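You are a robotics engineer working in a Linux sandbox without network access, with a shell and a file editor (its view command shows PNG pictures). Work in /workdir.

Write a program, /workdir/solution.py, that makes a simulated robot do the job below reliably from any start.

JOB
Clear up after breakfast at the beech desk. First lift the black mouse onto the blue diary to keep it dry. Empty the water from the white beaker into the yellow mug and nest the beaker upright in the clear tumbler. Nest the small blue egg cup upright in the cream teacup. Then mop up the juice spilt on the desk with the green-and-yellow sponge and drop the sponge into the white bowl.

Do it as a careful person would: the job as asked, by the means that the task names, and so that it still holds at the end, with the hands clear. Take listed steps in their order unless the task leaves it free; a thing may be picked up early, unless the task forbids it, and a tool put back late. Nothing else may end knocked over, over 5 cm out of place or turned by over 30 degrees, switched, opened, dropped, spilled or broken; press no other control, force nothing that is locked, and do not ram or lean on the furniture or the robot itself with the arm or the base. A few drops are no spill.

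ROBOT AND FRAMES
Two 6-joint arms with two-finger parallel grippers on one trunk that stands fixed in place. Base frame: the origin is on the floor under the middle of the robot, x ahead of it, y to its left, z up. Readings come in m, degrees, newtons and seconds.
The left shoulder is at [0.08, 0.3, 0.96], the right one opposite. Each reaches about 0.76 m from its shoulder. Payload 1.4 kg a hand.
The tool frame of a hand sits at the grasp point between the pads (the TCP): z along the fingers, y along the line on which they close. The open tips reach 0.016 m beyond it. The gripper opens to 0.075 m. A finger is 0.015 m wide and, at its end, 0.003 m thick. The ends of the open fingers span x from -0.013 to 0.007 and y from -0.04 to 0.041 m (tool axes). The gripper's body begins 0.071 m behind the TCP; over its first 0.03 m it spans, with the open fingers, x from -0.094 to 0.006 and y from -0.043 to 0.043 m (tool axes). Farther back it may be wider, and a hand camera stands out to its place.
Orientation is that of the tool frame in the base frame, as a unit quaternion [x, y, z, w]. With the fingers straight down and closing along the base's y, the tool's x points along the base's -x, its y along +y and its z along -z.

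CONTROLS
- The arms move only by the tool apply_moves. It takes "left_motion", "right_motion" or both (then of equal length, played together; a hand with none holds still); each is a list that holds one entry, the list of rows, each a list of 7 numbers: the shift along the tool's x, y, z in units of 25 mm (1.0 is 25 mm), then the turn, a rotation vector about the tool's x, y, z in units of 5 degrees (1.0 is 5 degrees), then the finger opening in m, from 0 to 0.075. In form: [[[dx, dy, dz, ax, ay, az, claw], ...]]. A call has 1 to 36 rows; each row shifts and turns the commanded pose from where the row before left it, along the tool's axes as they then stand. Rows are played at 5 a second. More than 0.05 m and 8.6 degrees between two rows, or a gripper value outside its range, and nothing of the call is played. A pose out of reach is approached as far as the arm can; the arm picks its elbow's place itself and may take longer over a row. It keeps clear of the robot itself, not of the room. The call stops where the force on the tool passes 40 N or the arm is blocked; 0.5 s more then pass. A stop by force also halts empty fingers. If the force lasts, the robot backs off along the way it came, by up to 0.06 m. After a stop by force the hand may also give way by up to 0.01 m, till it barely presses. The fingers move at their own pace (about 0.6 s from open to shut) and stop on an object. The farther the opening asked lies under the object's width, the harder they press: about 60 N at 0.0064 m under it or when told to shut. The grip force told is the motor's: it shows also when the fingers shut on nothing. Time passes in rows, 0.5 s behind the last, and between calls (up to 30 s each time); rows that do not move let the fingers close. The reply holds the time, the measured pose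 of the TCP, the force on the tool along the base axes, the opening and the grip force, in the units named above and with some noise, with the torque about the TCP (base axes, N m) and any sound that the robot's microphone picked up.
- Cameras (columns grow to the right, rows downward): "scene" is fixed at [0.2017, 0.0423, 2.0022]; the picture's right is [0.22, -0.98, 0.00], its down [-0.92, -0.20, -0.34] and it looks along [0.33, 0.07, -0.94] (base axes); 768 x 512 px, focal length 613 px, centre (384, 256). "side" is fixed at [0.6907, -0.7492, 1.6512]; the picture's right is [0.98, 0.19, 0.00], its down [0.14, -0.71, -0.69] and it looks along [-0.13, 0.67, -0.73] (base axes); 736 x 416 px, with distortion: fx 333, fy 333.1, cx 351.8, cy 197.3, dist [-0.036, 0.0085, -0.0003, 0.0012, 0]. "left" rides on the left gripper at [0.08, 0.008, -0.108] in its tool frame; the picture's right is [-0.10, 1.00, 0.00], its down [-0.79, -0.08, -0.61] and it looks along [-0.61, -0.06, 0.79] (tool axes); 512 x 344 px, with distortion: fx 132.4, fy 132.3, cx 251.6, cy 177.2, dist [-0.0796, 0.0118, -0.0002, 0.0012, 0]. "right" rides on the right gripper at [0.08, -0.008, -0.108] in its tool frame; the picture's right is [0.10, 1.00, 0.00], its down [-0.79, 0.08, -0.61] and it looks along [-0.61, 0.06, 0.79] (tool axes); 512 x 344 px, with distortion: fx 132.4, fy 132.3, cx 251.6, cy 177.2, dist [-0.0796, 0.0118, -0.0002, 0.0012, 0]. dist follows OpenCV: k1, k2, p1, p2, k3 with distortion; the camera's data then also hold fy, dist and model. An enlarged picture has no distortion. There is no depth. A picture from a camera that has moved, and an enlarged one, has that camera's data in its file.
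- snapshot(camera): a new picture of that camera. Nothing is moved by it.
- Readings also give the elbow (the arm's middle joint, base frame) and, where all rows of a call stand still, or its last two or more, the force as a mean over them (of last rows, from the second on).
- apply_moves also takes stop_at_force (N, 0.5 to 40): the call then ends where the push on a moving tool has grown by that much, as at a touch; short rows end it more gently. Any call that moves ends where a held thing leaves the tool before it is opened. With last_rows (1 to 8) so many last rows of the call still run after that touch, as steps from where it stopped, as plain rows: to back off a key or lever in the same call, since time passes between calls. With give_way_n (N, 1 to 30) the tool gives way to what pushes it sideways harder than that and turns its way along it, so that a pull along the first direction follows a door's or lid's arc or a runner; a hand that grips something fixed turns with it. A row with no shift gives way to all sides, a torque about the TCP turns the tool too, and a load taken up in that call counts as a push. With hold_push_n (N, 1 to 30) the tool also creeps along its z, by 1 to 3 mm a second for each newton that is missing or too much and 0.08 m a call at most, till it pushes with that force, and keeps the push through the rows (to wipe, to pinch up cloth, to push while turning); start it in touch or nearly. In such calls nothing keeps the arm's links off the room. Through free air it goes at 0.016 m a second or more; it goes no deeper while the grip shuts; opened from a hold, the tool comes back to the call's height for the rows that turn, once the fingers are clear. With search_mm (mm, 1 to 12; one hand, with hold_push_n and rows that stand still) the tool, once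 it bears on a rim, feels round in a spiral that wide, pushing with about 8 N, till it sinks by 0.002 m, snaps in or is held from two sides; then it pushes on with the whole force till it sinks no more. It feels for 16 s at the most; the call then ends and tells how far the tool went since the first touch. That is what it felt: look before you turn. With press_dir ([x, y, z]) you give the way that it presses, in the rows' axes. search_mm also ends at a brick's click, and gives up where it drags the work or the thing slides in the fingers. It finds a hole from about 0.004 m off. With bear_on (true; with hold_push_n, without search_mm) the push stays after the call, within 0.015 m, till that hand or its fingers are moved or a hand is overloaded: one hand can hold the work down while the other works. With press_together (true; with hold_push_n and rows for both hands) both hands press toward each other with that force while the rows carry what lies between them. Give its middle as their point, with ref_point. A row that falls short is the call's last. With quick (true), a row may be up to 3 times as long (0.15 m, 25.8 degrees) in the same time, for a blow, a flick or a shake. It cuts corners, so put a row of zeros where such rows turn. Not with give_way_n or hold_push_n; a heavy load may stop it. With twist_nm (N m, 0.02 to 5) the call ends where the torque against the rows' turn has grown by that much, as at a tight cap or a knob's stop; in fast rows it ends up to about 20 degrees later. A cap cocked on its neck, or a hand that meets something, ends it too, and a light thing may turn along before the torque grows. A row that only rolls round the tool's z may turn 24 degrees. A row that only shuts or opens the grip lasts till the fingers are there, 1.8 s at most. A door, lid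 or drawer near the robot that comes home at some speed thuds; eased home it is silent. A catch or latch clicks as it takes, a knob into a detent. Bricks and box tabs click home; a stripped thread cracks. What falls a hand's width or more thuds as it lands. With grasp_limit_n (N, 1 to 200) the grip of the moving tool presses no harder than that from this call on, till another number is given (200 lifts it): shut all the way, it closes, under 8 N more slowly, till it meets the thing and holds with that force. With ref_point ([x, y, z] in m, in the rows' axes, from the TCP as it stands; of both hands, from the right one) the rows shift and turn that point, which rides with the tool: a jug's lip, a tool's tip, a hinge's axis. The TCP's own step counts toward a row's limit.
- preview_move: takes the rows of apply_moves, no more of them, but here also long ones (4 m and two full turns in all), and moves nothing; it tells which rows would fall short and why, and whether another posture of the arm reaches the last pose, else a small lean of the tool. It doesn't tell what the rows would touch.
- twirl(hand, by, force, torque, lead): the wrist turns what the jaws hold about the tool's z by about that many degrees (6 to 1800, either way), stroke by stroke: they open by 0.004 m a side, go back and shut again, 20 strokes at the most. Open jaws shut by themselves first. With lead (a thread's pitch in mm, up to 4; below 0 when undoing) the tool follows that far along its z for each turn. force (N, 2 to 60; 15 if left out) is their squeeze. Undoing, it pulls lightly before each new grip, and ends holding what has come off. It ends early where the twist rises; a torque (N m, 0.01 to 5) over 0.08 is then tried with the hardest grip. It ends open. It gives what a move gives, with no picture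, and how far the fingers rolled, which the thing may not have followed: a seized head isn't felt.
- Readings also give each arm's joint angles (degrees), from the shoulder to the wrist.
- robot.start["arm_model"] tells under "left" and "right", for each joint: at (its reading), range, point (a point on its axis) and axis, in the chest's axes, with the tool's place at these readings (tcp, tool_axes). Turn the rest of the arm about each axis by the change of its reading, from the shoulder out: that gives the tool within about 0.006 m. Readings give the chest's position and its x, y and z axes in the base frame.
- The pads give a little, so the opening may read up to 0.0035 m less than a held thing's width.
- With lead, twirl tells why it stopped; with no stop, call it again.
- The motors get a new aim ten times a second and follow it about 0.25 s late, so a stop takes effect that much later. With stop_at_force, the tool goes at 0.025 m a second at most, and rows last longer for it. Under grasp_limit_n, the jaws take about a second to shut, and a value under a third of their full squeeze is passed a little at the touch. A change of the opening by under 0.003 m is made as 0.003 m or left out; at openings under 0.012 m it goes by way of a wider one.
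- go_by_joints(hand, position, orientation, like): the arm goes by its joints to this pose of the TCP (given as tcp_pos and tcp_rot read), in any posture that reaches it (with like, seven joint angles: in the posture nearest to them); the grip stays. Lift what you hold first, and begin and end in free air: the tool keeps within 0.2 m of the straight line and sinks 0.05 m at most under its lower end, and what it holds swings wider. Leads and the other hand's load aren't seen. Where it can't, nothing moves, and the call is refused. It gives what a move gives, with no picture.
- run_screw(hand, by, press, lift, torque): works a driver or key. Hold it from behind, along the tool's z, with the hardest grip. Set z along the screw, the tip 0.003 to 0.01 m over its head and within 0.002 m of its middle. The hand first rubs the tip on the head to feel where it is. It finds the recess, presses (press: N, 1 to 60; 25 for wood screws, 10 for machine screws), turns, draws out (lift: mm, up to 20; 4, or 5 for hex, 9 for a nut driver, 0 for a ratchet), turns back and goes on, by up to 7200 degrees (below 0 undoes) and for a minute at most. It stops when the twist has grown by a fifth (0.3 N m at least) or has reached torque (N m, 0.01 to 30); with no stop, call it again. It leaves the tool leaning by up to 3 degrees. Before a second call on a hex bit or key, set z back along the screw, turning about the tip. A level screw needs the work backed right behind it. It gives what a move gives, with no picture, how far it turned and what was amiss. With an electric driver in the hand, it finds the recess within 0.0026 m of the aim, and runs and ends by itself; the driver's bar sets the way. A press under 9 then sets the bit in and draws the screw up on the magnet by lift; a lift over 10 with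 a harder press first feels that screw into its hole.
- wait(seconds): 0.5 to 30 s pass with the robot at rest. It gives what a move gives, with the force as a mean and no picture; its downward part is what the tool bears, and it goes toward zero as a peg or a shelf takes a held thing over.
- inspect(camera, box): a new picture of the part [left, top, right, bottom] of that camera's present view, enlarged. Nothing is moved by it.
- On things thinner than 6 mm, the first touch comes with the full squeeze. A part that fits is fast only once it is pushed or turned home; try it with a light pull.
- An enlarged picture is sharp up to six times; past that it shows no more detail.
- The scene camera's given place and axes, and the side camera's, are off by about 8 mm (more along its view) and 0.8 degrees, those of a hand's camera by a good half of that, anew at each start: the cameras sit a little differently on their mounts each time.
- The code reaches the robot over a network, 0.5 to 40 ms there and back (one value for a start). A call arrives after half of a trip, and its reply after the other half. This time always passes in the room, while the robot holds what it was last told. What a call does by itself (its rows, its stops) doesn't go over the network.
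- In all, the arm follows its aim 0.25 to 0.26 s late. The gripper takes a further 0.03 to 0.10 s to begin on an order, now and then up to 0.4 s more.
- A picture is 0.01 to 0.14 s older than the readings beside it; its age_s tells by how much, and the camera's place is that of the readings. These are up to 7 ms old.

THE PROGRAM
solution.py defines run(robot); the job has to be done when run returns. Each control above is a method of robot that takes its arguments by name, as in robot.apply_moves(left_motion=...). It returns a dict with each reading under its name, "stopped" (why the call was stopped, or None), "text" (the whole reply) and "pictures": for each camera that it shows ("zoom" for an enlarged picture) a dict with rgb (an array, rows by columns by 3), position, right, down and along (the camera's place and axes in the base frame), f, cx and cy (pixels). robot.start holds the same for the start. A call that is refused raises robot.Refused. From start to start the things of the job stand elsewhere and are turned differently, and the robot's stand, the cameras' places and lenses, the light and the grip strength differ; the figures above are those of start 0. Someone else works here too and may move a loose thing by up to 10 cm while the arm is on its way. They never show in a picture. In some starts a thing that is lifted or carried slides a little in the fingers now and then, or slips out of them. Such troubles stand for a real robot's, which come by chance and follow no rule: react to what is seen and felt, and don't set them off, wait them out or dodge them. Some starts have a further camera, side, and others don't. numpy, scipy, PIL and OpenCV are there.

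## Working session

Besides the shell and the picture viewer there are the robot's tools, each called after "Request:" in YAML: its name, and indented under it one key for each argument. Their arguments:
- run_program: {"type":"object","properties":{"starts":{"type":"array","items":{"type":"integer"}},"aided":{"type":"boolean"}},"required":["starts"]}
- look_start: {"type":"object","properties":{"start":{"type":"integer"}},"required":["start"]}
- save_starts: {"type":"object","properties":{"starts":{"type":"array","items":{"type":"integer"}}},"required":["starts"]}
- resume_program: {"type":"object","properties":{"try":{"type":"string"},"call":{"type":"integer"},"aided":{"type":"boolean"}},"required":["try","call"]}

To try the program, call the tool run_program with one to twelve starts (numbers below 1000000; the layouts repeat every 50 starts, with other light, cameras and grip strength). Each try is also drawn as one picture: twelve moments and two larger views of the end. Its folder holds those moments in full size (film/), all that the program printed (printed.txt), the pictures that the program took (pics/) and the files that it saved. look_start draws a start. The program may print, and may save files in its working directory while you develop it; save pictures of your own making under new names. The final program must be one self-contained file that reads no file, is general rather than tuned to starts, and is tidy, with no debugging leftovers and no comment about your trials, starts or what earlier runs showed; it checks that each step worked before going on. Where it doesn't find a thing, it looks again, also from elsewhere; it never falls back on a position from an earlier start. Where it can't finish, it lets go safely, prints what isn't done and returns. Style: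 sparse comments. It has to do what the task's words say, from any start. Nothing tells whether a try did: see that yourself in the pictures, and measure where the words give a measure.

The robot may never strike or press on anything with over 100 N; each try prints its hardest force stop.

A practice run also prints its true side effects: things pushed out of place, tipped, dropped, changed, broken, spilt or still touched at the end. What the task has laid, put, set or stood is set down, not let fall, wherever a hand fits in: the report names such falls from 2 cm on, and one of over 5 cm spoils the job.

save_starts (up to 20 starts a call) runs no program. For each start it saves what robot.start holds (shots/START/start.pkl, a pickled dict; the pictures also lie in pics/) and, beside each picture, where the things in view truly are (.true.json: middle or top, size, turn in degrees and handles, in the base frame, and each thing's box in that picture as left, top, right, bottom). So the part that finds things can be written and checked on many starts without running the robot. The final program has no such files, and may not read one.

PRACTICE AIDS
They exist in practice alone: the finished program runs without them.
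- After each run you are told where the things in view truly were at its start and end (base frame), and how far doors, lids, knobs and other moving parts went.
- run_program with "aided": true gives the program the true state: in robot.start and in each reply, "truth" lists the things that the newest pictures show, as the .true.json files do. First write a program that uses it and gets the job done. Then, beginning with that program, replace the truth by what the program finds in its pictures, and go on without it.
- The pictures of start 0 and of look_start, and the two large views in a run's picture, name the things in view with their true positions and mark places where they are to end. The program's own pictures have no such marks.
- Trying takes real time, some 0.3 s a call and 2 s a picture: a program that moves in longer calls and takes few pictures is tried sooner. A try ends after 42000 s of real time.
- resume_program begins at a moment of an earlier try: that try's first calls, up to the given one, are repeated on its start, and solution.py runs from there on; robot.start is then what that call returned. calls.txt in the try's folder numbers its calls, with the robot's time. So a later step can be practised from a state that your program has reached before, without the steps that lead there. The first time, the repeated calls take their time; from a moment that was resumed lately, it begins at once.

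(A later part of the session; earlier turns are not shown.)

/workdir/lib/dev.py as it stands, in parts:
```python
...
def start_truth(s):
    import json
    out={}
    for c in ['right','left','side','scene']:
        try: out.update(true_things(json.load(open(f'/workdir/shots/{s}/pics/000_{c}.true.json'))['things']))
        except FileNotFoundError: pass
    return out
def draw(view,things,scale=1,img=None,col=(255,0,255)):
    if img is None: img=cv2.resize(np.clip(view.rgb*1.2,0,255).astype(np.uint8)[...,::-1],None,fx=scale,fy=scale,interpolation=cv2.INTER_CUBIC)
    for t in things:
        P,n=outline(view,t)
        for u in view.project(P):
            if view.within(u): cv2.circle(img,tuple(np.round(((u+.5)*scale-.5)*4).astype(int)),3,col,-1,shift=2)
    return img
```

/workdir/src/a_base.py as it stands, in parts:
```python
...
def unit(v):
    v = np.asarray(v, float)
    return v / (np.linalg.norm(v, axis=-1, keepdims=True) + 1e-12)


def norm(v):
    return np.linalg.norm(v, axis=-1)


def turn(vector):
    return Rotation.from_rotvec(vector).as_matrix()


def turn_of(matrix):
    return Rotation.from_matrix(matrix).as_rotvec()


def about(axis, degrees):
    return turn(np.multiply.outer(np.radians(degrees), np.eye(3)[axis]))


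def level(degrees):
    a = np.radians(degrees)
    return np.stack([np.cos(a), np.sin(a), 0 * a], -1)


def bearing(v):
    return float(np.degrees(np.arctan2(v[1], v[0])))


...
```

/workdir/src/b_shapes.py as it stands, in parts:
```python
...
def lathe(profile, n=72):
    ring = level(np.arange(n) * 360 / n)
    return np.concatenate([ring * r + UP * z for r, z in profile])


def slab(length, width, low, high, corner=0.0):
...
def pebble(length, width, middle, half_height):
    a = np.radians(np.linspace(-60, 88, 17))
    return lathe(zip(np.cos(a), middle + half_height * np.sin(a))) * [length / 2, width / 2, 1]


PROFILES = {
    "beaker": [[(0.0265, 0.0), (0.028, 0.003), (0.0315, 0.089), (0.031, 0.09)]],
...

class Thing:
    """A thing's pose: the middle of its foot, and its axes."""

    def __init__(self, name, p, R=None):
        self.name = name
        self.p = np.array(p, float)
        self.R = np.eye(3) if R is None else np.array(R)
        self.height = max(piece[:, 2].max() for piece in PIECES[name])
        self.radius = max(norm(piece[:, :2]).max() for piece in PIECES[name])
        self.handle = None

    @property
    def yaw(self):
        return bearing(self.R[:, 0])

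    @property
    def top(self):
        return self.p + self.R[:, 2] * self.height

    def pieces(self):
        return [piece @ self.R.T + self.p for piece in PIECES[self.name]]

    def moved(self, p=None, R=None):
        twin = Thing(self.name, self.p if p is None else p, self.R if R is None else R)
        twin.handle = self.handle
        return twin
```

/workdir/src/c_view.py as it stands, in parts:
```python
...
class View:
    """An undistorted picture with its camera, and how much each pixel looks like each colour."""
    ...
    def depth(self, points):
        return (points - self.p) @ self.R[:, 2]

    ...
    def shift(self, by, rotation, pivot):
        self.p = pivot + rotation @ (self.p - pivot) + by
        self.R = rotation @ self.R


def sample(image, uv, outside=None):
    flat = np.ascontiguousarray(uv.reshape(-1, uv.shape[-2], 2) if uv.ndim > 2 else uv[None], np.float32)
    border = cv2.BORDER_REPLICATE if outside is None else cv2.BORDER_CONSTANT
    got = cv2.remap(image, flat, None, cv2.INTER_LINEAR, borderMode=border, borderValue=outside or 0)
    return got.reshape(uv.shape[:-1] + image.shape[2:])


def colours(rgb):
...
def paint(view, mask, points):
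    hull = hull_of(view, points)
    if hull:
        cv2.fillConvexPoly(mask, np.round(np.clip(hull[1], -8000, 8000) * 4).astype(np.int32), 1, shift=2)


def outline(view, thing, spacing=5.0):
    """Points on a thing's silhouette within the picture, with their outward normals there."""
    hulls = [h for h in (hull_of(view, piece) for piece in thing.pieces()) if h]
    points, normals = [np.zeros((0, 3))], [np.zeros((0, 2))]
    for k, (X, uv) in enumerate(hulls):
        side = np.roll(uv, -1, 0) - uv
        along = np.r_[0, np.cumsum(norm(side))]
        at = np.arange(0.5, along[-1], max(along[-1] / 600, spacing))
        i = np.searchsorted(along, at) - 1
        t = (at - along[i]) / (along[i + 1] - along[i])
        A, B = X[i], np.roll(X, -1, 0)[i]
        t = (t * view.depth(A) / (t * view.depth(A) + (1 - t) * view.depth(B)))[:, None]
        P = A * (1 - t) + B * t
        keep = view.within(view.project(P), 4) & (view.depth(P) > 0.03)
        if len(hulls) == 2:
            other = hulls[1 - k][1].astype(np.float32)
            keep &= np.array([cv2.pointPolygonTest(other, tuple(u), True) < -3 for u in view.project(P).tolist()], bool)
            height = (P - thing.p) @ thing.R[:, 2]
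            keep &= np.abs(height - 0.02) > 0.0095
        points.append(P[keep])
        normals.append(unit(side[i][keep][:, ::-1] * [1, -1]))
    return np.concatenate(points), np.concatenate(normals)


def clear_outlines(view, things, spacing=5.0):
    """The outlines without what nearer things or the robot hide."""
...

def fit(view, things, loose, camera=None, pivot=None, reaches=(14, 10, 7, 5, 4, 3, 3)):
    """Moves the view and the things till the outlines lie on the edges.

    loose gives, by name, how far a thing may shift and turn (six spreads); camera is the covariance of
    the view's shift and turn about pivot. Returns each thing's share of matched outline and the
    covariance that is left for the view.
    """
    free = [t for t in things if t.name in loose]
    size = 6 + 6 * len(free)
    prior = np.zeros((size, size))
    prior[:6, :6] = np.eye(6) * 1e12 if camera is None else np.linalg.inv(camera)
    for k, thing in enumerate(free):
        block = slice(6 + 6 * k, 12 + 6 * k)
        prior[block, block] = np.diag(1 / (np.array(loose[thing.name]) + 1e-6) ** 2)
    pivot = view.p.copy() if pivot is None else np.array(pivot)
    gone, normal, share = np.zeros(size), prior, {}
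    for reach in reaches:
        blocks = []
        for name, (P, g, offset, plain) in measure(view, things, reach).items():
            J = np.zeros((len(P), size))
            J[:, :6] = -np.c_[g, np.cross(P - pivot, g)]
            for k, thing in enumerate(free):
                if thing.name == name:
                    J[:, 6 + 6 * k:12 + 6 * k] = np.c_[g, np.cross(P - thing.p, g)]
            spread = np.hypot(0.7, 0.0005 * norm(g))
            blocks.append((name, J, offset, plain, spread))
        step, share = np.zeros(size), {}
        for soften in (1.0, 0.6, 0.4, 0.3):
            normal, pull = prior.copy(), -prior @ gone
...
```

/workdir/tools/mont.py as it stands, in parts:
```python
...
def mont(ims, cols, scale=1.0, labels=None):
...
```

```bash
cd /workdir; python3 - <<'E'
s=open('src/b_shapes.py').read()
a=s.index('PROFILES = {'); b=s.index('class Thing')
s=s[:a]+'''def fingertip(side):
    levels = [(0.016, -0.002, 0.0018), (0.015, -0.006, 0.0025), (0.012, -0.0102, 0.0032), (0.006, -0.0165, 0.0042),
              (0.0, -0.021, 0.0052), (-0.008, -0.027, 0.007)]
    return np.array([point for z, far, thick in levels
                     for point in ([0.0045, 0, z], [0.0045, side * thick, z], [far, 0, z])])


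PROFILES = {
    "beaker": [[(0.0268, 0.0), (0.0278, 0.003), (0.0322, 0.089), (0.0315, 0.09)]],
    "mug": [[(0.0355, 0.0), (0.0385, 0.006), (0.0395, 0.094), (0.0383, 0.095)]],
    "tumbler": [[(0.034, 0.0), (0.0398, 0.092)]],
    "egg cup": [[(0.012, 0.024), (0.018, 0.03), (0.0228, 0.04), (0.0248, 0.061), (0.0244, 0.062)],
                [(0.0208, 0.0), (0.02, 0.003), (0.0093, 0.012)]],
    "teacup": [[(0.0222, 0.0), (0.0315, 0.012), (0.0398, 0.028), (0.0424, 0.045), (0.0438, 0.061), (0.0428, 0.062)]],
    "bowl": [[(0.036, 0.0), (0.053, 0.016), (0.0655, 0.035), (0.0728, 0.052), (0.075, 0.067), (0.0738, 0.068)]],
}
PIECES = {name: [lathe(p) for p in parts] for name, parts in PROFILES.items()}
PIECES["mouse"] = [pebble(0.112, 0.065, 0.02, 0.019)]
PIECES["diary"] = [slab(0.21, 0.0992, 0.0, 0.02, 0.001)]
PIECES["sponge"] = [slab(0.09, 0.06, 0.0, 0.03, 0.006)]
PIECES["finger-"], PIECES["finger+"] = [fingertip(-1)], [fingertip(1)]
TUMBLER_RIM = 0.0385
COLOUR = {"beaker": "white", "mug": "yellow", "tumbler": None, "egg cup": "blue", "teacup": "white",
          "bowl": "white", "mouse": "black", "diary": "blue", "sponge": "foam",
          "finger-": "black", "finger+": "black"}


'''+s[b:]
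open('src/b_shapes.py','w').write(s)
s=open('src/c_view.py').read()
s=s.replace('''        if len(hulls) == 2:
''','''        if thing.name.startswith("finger"):
            keep &= P[:, 2] > -0.007
        if len(hulls) == 2:
''')
s=s.replace('''def fit(view, things, loose, camera=None, pivot=None, reaches=(14, 10, 7, 5, 4, 3, 3)):''','''def search(view, things, camera, pivot):
    """The shift and turn of the view that best lays the things on their colours."""
    groups = []
    for name, (P, n) in clear_outlines(view, things).items():
        if COLOUR[name]:
            pick = np.linspace(0, len(P) - 1, min(len(P), 36)).astype(int)
            pixel = (n[pick] @ view.R[:, :2].T) * (view.depth(P[pick]) / view.f)[:, None]
            groups.append((COLOUR[name], P[pick], pixel, min(len(P) / 40, 1.0)))
    best = np.zeros(6)
    if not groups:
        return best
    random = np.random.default_rng(0)
    inverse, spread, middle = np.linalg.inv(camera), camera * 1.5, best
    for blur, count in ((7, 1500), (5, 700), (4, 500), (3, 400), (2, 400), (1.5, 300)):
        tries = np.r_[[best, np.zeros(6)], random.multivariate_normal(middle, spread, count)]
        rotations = turn(tries[:, 3:]) @ view.R
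        places = pivot + turn(tries[:, 3:]) @ (view.p - pivot) + tries[:, :3]
        score = -0.012 * np.sum(tries @ inverse * tries, 1)
        maps = {c: cv2.GaussianBlur(view.like[c], (0, 0), blur) for c in {g[0] for g in groups}}
        for colour, P, pixel, weight in groups:
            c = (np.r_[P - pixel * (blur + 1), P + pixel * (blur + 1)] - places[:, None]) @ rotations
            like = sample(maps[colour], c[..., :2] / np.maximum(c[..., 2:], 1e-3) * view.f + view.centre)
            score += weight * (like[:, :len(P)] - like[:, len(P):]).mean(1)
        elite = tries[np.argsort(-score)[:30]]
        best, middle = elite[0], elite[:10].mean(0)
        spread = np.cov(elite.T) + camera * 0.004
    return best


def fit(view, things, loose, camera=None, pivot=None, reaches=(9, 7, 5, 4, 3, 3), start=None):''')
s=s.replace('''    gone, normal, share = np.zeros(size), prior, {}
''','''    gone, normal, share = np.zeros(size), prior, {}
    if start is not None:
        gone[:6] = start
        view.shift(start[:3], turn(start[3:]), pivot)
        pivot = pivot + start[:3]
''')
open('src/c_view.py','w').write(s)
E
cat > src/d_arm.py <<'E'


# ---------------------------------------------------------------- the arm's geometry

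DOWN = np.diag([-1.0, 1.0, -1.0])
OPEN = 0.075


def tool(heading, pitch, bank=0.0):
    """Tool axes: fingers leaning by pitch toward heading, the closing line tilted by bank."""
    heading, pitch, bank = np.broadcast_arrays(heading, pitch, bank)
    return about(2, heading) @ about(0, bank) @ about(1, -pitch) @ DOWN


class Chain:
    """Closed-form kinematics. Joints: heading, shoulder, elbow, wrist pitch, wrist yaw, roll."""

    def __init__(self, start, hand):
        model = start["arm_model"][hand]
        point = np.array(model["point"]) + start["chest position"]
        axis = unit(model["axis"])
        R = Rotation.from_matrix(np.array(model["tool_axes"]).T).as_matrix()
        tcp = np.array(model["tcp"]) + start["chest position"]
        wrist = point[6] + axis[6] * ((point[5] - point[6]) @ axis[6])
        self.base = point[0] * [1, 1, 0]
        self.wrist = R.T @ (wrist - tcp)
        flat = about(2, -bearing(wrist - self.base))
        shoulder, elbow, hinge, wrist = ((np.array([point[1], point[3], point[4], wrist]) - self.base) @ flat.T)[:, ::2]
        self.shoulder = shoulder
        self.upper, self.fore, self.neck = norm(elbow - shoulder), norm(hinge - elbow), norm(wrist - hinge)
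        z = flat @ R[:, 2]
        now = np.cumsum(np.array(model["at"])[[1, 3, 4]])
        self.zero = now + [bearing(elbow - shoulder), bearing(hinge - elbow), bearing([-z[2], z[0]])]
        limits = np.array(model["range"], float)[[0, 1, 3, 4, 5, 6]]
        limits[0] = -80, 80
        limits[4] -= limits[4].mean()
        self.low, self.high = limits.T

    def forward(self, q):
        """TCP, tool axes, and the joints' places and axes."""
        q = np.asarray(q, float)
        angle = np.radians(self.zero - np.cumsum(q[..., 1:4], -1))[..., None]
        out = level(q[..., 0])
        side = np.cross(UP, out)
        shoulder = self.base + out * self.shoulder[0] + UP * self.shoulder[1]
        elbow = shoulder + self.upper * (out * np.cos(angle[..., 0, :]) + UP * np.sin(angle[..., 0, :]))
        hinge = elbow + self.fore * (out * np.cos(angle[..., 1, :]) + UP * np.sin(angle[..., 1, :]))
        neck = out * np.sin(angle[..., 2, :]) - UP * np.cos(angle[..., 2, :])
        wrist = hinge + self.neck * neck
        R = (about(2, q[..., 0]) @ about(1, -np.degrees(angle[..., 2, 0])) @ about(0, q[..., 4])
             @ DOWN @ about(2, q[..., 5]))
        places = np.stack([self.base + 0 * out, shoulder, elbow, hinge, wrist, wrist], -2)
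        axes = np.stack([UP + 0 * out, side, side, side, np.cross(neck, side), R[..., 2]], -2)
        return wrist - R @ self.wrist, R, places, axes

    def inverse(self, p, R):
        """Joints for a pose, and how many degrees they keep from their ends (below zero: out of reach)."""
        wrist = p + R @ self.wrist - self.base
        heading = np.degrees(np.arctan2(wrist[..., 1], wrist[..., 0]))
        local = about(2, -heading) @ R
        pitch = np.arctan2(local[..., 0, 2], -local[..., 2, 2])
        yaw = np.degrees(np.arcsin(np.clip(local[..., 1, 2], -1, 1)))
        roll = np.degrees(np.arctan2(local[..., 1, 0], local[..., 1, 1]))
        x = norm(wrist[..., :2]) - self.neck * np.sin(pitch) - self.shoulder[0]
        z = wrist[..., 2] + self.neck * np.cos(pitch) - self.shoulder[1]
        span = np.hypot(x, z)
        bend = np.arccos(np.clip((span ** 2 - self.upper ** 2 - self.fore ** 2) / (2 * self.upper * self.fore), -1, 1))
        upper = np.arctan2(z, x) + np.arctan2(self.fore * np.sin(bend), self.upper + self.fore * np.cos(bend))
        sums = self.zero - np.degrees(np.stack([upper, upper - bend, pitch], -1))
        q = np.concatenate([heading[..., None], np.diff(sums, axis=-1, prepend=0), yaw[..., None], roll[..., None]], -1)
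        spare = np.minimum(q - self.low, self.high - q).min(-1)
        return q, np.minimum(spare, (self.upper + self.fore - 0.004 - span) * 500)


def hand_points(width, camera_side):
    """Balls (x, y, z, radius) that fill the hand, in tool axes; the fingers' ends come first."""
    tips, rest = [], []
    for side in (-1, 1):
        for z, far, thick in ((0.0145, -0.008, 0.003), (0.008, -0.015, 0.004), (0.0, -0.022, 0.005),
                              (-0.01, -0.029, 0.008), (-0.022, -0.038, 0.012), (-0.034, -0.05, 0.018),
                              (-0.046, -0.066, 0.024)):
            r = thick / 2
            count = 3 if z > -0.03 else 4
            (tips if z > -0.015 else rest).extend(
                [x, side * (width / 2 + r), z, r] for x in np.linspace(0.006 - r, far + r, count))
        rest += [[x, side * (width / 2 + y), -0.062, 0.01] for x in np.linspace(-0.085, -0.003, 6) for y in (0.008, 0.022)]
    rest += [[x, y, -0.086, 0.015] for x in np.linspace(-0.08, -0.008, 4) for y in (-0.029, 0, 0.029)]
    rest += [[-0.044, 0, z, 0.031] for z in (-0.115, -0.14, -0.165, -0.19)] + [[-0.083, 0, -0.113, 0.022]]
    rest += [[x, camera_side * 0.008 * (x + 0.044) / 0.13, -0.12, 0.008] for x in np.linspace(-0.005, 0.07, 6)]
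    rest += [[0.087, camera_side * 0.009, -0.118, 0.018]]
    return np.array(tips + rest), len(tips)


def hand_blocks(width):
    """Convex blocks that cover what the hand hides from its own camera."""
    blocks = [np.array([[x, y, z] for x in (-0.094, 0.008) for y in (-0.07, 0.07) for z in (-0.056, -0.1)])]
    for side in (-1, 1):
        levels = ((0.017, -0.011, 0.004), (0.0, -0.025, 0.007), (-0.06, -0.09, 0.032))
        blocks.append(np.array([[x, side * (width / 2 + y), z] for z, far, thick in levels
                                for x in (far, 0.007) for y in (-0.001, thick)]))
    return blocks


def tool_view(picture, p, R):
    """A hand camera's picture with the camera's place in tool axes."""
    view = View(picture)
    view.p, view.R = R.T @ (view.p - p), R.T @ view.R
    return view


def mount_error(view, width):
    """Where the hand camera sits against its given place, from the fingertips in its picture."""
    fingers = [Thing("finger" + sign, [0, float(sign + "0.5") * width, 0]) for sign in "-+"]
    given = view.p.copy()
    spread = np.diag(np.r_[[0.004] * 3, [0.004] * 3] ** 2)
    start = search(view, fingers, spread, np.zeros(3))
    share, _ = fit(view, fingers, {}, spread, np.zeros(3), start=start)
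    return view.p - given, min(share.get(f.name, (0, 0))[0] for f in fingers)
E
cat > /tmp/v.py <<'E'
import sys; sys.path.insert(0,'lib'); from dev import *
import time
def pose(r,h): return np.array(r[h+'_tcp_pos']),Rotation.from_quat(r[h+'_tcp_rot']).as_matrix()
out=[];ims=[]
for s in (1,3,6,9,12,17,23):
    log,st=pickle.load(open(f'runs/007_start{s}/log.pkl','rb'))
    for h in ('left','right'):
        C=Chain(st,h)
        for e in log:
            if e.get('hand')!=h: continue
            p,R=pose(e['r'],h); q,sp=C.inverse(p,R); pp,RR,_,_=C.forward(q)
            assert norm(pp-p)<1e-6 and np.abs(RR-R).max()<1e-6,(pp,p,RR,R)
            if s==1 and e['tag'] in('p4',): print(q,e['r'][h+'_joint angles'],C.wrist,C.upper,C.fore,C.neck)
            v=tool_view(e['pic'],p,R); vp,vR=v.p.copy(),v.R.copy()
            if e['tag']=='fingers':
                d,sh=mount_error(v,e['r'][h+'_width']); mp,mR=v.p.copy(),v.R.copy(); print(s,h,d*1000,np.degrees(turn_of(v.R@vR.T)),'%.2f'%sh); continue
            v.p,v.R=mp,mR
            for b in hand_blocks(0.075): paint(v,v.hidden,b)
            v.p,v.R=p+R@mp,R@mR; R0=v.R.copy(); T=start_truth(s); t0=time.time()
            cam=np.diag(np.r_[[0.009]*3,[0.045]*3]**2)
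            loose={n:[5e-4,5e-4,0,0,0,0.01] for n in T}; loose['sponge']=[1e-3,1e-3,0,0,0,0.02]
            d=search(v,list(T.values()),cam,p); sh,cov=fit(v,list(T.values()),loose,cam,p,start=d)
            E=v.R@R0.T; err=np.r_[v.p-E@R@mp-p,turn_of(E)]; out.append((s,h,e['tag'],q,err,cov,sh,C))
            good=sum(a*n for a,n in sh.values())/sum(n for a,n in sh.values())
            if s in(6,17) : print('   ',e['tag'],np.round(err[:3]*1000,1),np.round(np.degrees(err[3:]),1),'sd',np.round(np.sqrt(np.diag(cov))*([1000]*3+[57]*3),1),'%.2f %.2fs'%(good,time.time()-t0))
            if good<0.6: ims.append(draw(v,T.values())); print('BAD',s,h,e['tag'],good)
pickle.dump([o[:7] for o in out],open('/tmp/errs.pkl','wb'))
if ims: cv2.imwrite('view/a.png',mont(ims[:9],3))
E
python3 /tmp/v.py
```

```text
1 left [-0.109  4.355 -0.052] [ 0.053  0.01  -0.074] 1.00
[-5.705 25.81  80.952 44.226  2.694 74.345] [5.7, 25.8, 0.0, 80.9, 44.3, 92.8, -74.3] [-0.044 -0.    -0.166] 0.26399094551587804 0.2522257107496 0.07397964322650391
1 right [ 1.57   2.177 -3.726] [-0.01  -0.007 -0.015] 1.00
[  5.507  30.295  78.302  42.507  -2.169 -75.421] [5.5, 30.2, 0.0, 78.5, 42.3, 92.2, -75.5] [-0.044 -0.    -0.166] 0.26399342788455377 0.25224291851031655 0.07397181413745268
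3 left [-2.168 -2.047 -0.154] [ 0.073  0.015 -0.075] 1.00
BAD 3 left near 0.5763888888888888
3 right [3.156 0.781 2.324] [-0.048  0.023  0.034] 1.00
6 left [ 4.136  4.539 -4.22 ] [ 0.102 -0.004 -0.099] 1.00
    near [-1.5 -8.6  1.5] [-0.7  2.   1.2] sd [1.1 1.6 2.  0.1 0.6 0.2] 0.66 0.08s
    p0 [-2.9  0.6 -2.2] [-1.5  1.5  0.4] sd [1.  0.7 0.7 0.1 0.3 0.1] 0.82 0.11s
    p1 [ -0.   2. -10.] [ 2.3 -1.3 -2.3] sd [0.9 0.8 0.5 0.1 0.3 0.3] 0.61 0.09s
    p2 [  2.1   0.1 -10.4] [ 1.   3.4 -1.4] sd [0.7 0.6 0.5 0.1 0.3 0.2] 0.54 0.09s
BAD 6 left p2 0.5412541254125413
    p3 [  1.9   0.6 -12.4] [-1.6  0.7 -0.5] sd [3.7 2.2 0.8 0.9 1.4 1.3] 0.90 0.04s
    p4 [-1.7  2.6 -3.4] [-1.9  2.4  0.1] sd [1.4 2.  1.4 0.5 0.5 0.3] 0.62 0.06s
    p5 [ 1.7  3.1 -8.3] [-0.7  1.6 -0.4] sd [1.4 1.4 1.5 0.4 0.5 0.4] 0.87 0.07s
6 right [-3.295  0.061  8.058] [-0.012  0.028  0.021] 1.00
    near [-6.5  4.3 -1.2] [-2.7  2.   1.9] sd [0.8 0.8 0.9 0.1 0.3 0.1] 0.86 0.10s
    p0 [-3.8 -0.7 -5.7] [-3.4  2.6  0.8] sd [0.8 0.6 0.4 0.1 0.2 0.1] 0.81 0.13s
    p1 [ -3.7   5.4 -10.1] [-3.1  3.1 -1.1] sd [1.3 0.7 0.4 0.2 0.6 0.3] 0.96 0.08s
    p2 [ -3.2   3.7 -11.7] [-2.8  2.6  0.3] sd [0.7 0.6 0.5 0.1 0.3 0.1] 0.84 0.10s
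    p3 [ -0.9  -1.4 -12.5] [-3.4  1.7 -0.2] sd [0.7 0.6 0.4 0.1 0.3 0.2] 0.87 0.10s
    p4 [-3.8  1.9 -3.6] [-3.9  1.5  0.8] sd [1.4 0.8 0.7 0.2 0.6 0.1] 0.87 0.08s
    p5 [ -3.1   7.4 -10.7] [-2.8  2.8  0.9] sd [0.9 0.7 0.5 0.2 0.4 0.2] 0.94 0.08s
9 left [ 0.596 -0.492  2.177] [ 0.062 -0.    -0.053] 1.00
9 right [ 7.675 -4.711 -0.543] [-0.058  0.002  0.058] 0.93
12 left [-0.665 -0.306  4.169] [ 0.028  0.008 -0.031] 1.00
BAD 12 left p2 0.4260355029585799
12 right [-3.257 -0.363  8.456] [-0.042  0.01   0.042] 1.00
17 left [-5.71   3.6    4.022] [-0.027  0.02   0.017] 1.00
    near [-2.2 -2.8  0.3] [-0.8  1.4  0.8] sd [0.6 0.7 0.8 0.1 0.3 0.1] 0.86 0.10s
    p0 [-1.8  1.7 -4.1] [-0.8  1.9  0.1] sd [0.8 0.5 0.9 0.1 0.2 0.1] 0.86 0.12s
    p1 [-3.6  4.6 -7.1] [-1.5  1.1  0.1] sd [1.4 0.7 0.5 0.2 0.6 0.2] 0.80 0.08s
    p2 [ -5.   -0.1 -14. ] [-0.6 -0.8 -0.3] sd [1.4 0.8 0.7 0.1 0.3 0.2] 0.44 0.10s
BAD 17 left p2 0.43902439024390244
    p3 [ -0.5  -2.6 -11.9] [-0.5  0.6 -1.5] sd [2.5 2.  0.6 0.6 1.  0.9] 0.89 0.04s
    p4 [-2.  -0.4 -7.6] [-0.5  1.1  1.5] sd [1.2 1.3 1.7 0.4 0.4 0.4] 0.95 0.07s
    p5 [-0.7  2.7 -6.6] [-0.8  1.2 -0.8] sd [0.9 1.4 1.2 0.3 0.4 0.3] 0.96 0.07s
17 right [-6.284 -0.556  1.565] [-0.14   0.005  0.149] 0.90
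    near [-7.   3.1 -0.4] [ 1.3 -1.5 -1.1] sd [1.5 1.  1.4 0.2 0.6 0.1] 0.84 0.08s
    p0 [-4.  -0.9  0.7] [ 1.2 -1.4 -0.2] sd [1.2 0.6 0.7 0.1 0.3 0.1] 0.83 0.11s
    p1 [-6.9  2.5  5.2] [ 0.2 -1.2  0.1] sd [1.9 0.8 0.6 0.2 0.8 0.2] 0.90 0.08s
    p2 [-5.4 -1.   2.4] [ 0.9 -1.4 -0. ] sd [0.7 0.4 0.4 0.1 0.2 0.1] 0.91 0.11s
    p3 [-8.4  0.2  1.5] [ 0.3 -2.9  0.1] sd [0.7 0.5 0.5 0.1 0.3 0.1] 0.74 0.12s
    p4 [-4.5  1.4  3.1] [ 0.4 -1.7  0. ] sd [1.9 1.3 1.2 0.4 0.6 0.2] 0.70 0.08s
    p5 [-6.6  7.9  1.1] [-0.8 -3.2 -0.8] sd [1.5 1.5 1.3 0.5 0.5 0.3] 0.82 0.07s
23 left [-0.289 -0.657  0.925] [-0.027  0.003  0.006] 1.00
23 right [-2.438 -4.104 -2.803] [ 0.009  0.    -0.014] 0.97
```

```bash
cd /workdir; wc -l src/*.py lib/*.py; cat src/a_base.py src/b_shapes.py
```

```text
   49 src/a_base.py
   76 src/b_shapes.py
  275 src/c_view.py
  118 src/d_arm.py
   36 lib/dev.py
   62 lib/kin.py
    9 lib/truth.py
  625 total
"""Clears the breakfast desk: mouse onto diary, water into mug, cups nested, juice mopped up."""
import cv2
import numpy as np
from scipy.spatial.transform import Rotation

DESK = 0.79
UP = np.array([0.0, 0.0, 1.0])


class Trouble(Exception):
    """A step did not work out and cannot go on as planned."""


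def unit(v):
    v = np.asarray(v, float)
    return v / (np.linalg.norm(v, axis=-1, keepdims=True) + 1e-12)


def norm(v):
    return np.linalg.norm(v, axis=-1)


def turn(vector):
    return Rotation.from_rotvec(vector).as_matrix()


def turn_of(matrix):
    return Rotation.from_matrix(matrix).as_rotvec()


def about(axis, degrees):
    return turn(np.multiply.outer(np.radians(degrees), np.eye(3)[axis]))


def level(degrees):
    a = np.radians(degrees)
    return np.stack([np.cos(a), np.sin(a), 0 * a], -1)


def bearing(v):
    return float(np.degrees(np.arctan2(v[1], v[0])))


def wrap(degrees, period=360):
    return (degrees + period / 2) % period - period / 2


def ramp(x, low, high):
    return np.clip((x - low) / (high - low), 0, 1)


# ---------------------------------------------------------------- the things

def lathe(profile, n=72):
    ring = level(np.arange(n) * 360 / n)
    return np.concatenate([ring * r + UP * z for r, z in profile])


def slab(length, width, low, high, corner=0.0):
    arcs = [level(np.linspace(a, a + 90, 5)) * corner
            + np.sign(level(a + 45.0)) * [length / 2 - corner, width / 2 - corner, 0]
            for a in (0, 90, 180, 270)]
    edge = np.concatenate([np.r_[arc, np.linspace(arc[-1], after[0], 12)[1:-1]]
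                           for arc, after in zip(arcs, arcs[1:] + arcs[:1])])
    return np.concatenate([edge + UP * z for z in (low, high)])


def pebble(length, width, middle, half_height):
    a = np.radians(np.linspace(-60, 88, 17))
    return lathe(zip(np.cos(a), middle + half_height * np.sin(a))) * [length / 2, width / 2, 1]


def fingertip(side):
    levels = [(0.016, -0.002, 0.0018), (0.015, -0.006, 0.0025), (0.012, -0.0102, 0.0032), (0.006, -0.0165, 0.0042),
              (0.0, -0.021, 0.0052), (-0.008, -0.027, 0.007)]
    return np.array([point for z, far, thick in levels
                     for point in ([0.0045, 0, z], [0.0045, side * thick, z], [far, 0, z])])


PROFILES = {
    "beaker": [[(0.0268, 0.0), (0.0278, 0.003), (0.0322, 0.089), (0.0315, 0.09)]],
    "mug": [[(0.0355, 0.0), (0.0385, 0.006), (0.0395, 0.094), (0.0383, 0.095)]],
    "tumbler": [[(0.034, 0.0), (0.0398, 0.092)]],
    "egg cup": [[(0.012, 0.024), (0.018, 0.03), (0.0228, 0.04), (0.0248, 0.061), (0.0244, 0.062)],
                [(0.0208, 0.0), (0.02, 0.003), (0.0093, 0.012)]],
    "teacup": [[(0.0222, 0.0), (0.0315, 0.012), (0.0398, 0.028), (0.0424, 0.045), (0.0438, 0.061), (0.0428, 0.062)]],
    "bowl": [[(0.036, 0.0), (0.053, 0.016), (0.0655, 0.035), (0.0728, 0.052), (0.075, 0.067), (0.0738, 0.068)]],
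}
PIECES = {name: [lathe(p) for p in parts] for name, parts in PROFILES.items()}
PIECES["mouse"] = [pebble(0.112, 0.065, 0.02, 0.019)]
PIECES["diary"] = [slab(0.21, 0.0992, 0.0, 0.02, 0.001)]
PIECES["sponge"] = [slab(0.09, 0.06, 0.0, 0.03, 0.006)]
PIECES["finger-"], PIECES["finger+"] = [fingertip(-1)], [fingertip(1)]
TUMBLER_RIM = 0.0385
COLOUR = {"beaker": "white", "mug": "yellow", "tumbler": None, "egg cup": "blue", "teacup": "white",
          "bowl": "white", "mouse": "black", "diary": "blue", "sponge": "foam",
          "finger-": "black", "finger+": "black"}


class Thing:
    """A thing's pose: the middle of its foot, and its axes."""

    def __init__(self, name, p, R=None):
        self.name = name
        self.p = np.array(p, float)
        self.R = np.eye(3) if R is None else np.array(R)
        self.height = max(piece[:, 2].max() for piece in PIECES[name])
        self.radius = max(norm(piece[:, :2]).max() for piece in PIECES[name])
        self.handle = None

    @property
    def yaw(self):
        return bearing(self.R[:, 0])

    @property
    def top(self):
        return self.p + self.R[:, 2] * self.height

    def pieces(self):
        return [piece @ self.R.T + self.p for piece in PIECES[self.name]]

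    def moved(self, p=None, R=None):
        twin = Thing(self.name, self.p if p is None else p, self.R if R is None else R)
        twin.handle = self.handle
        return twin
```

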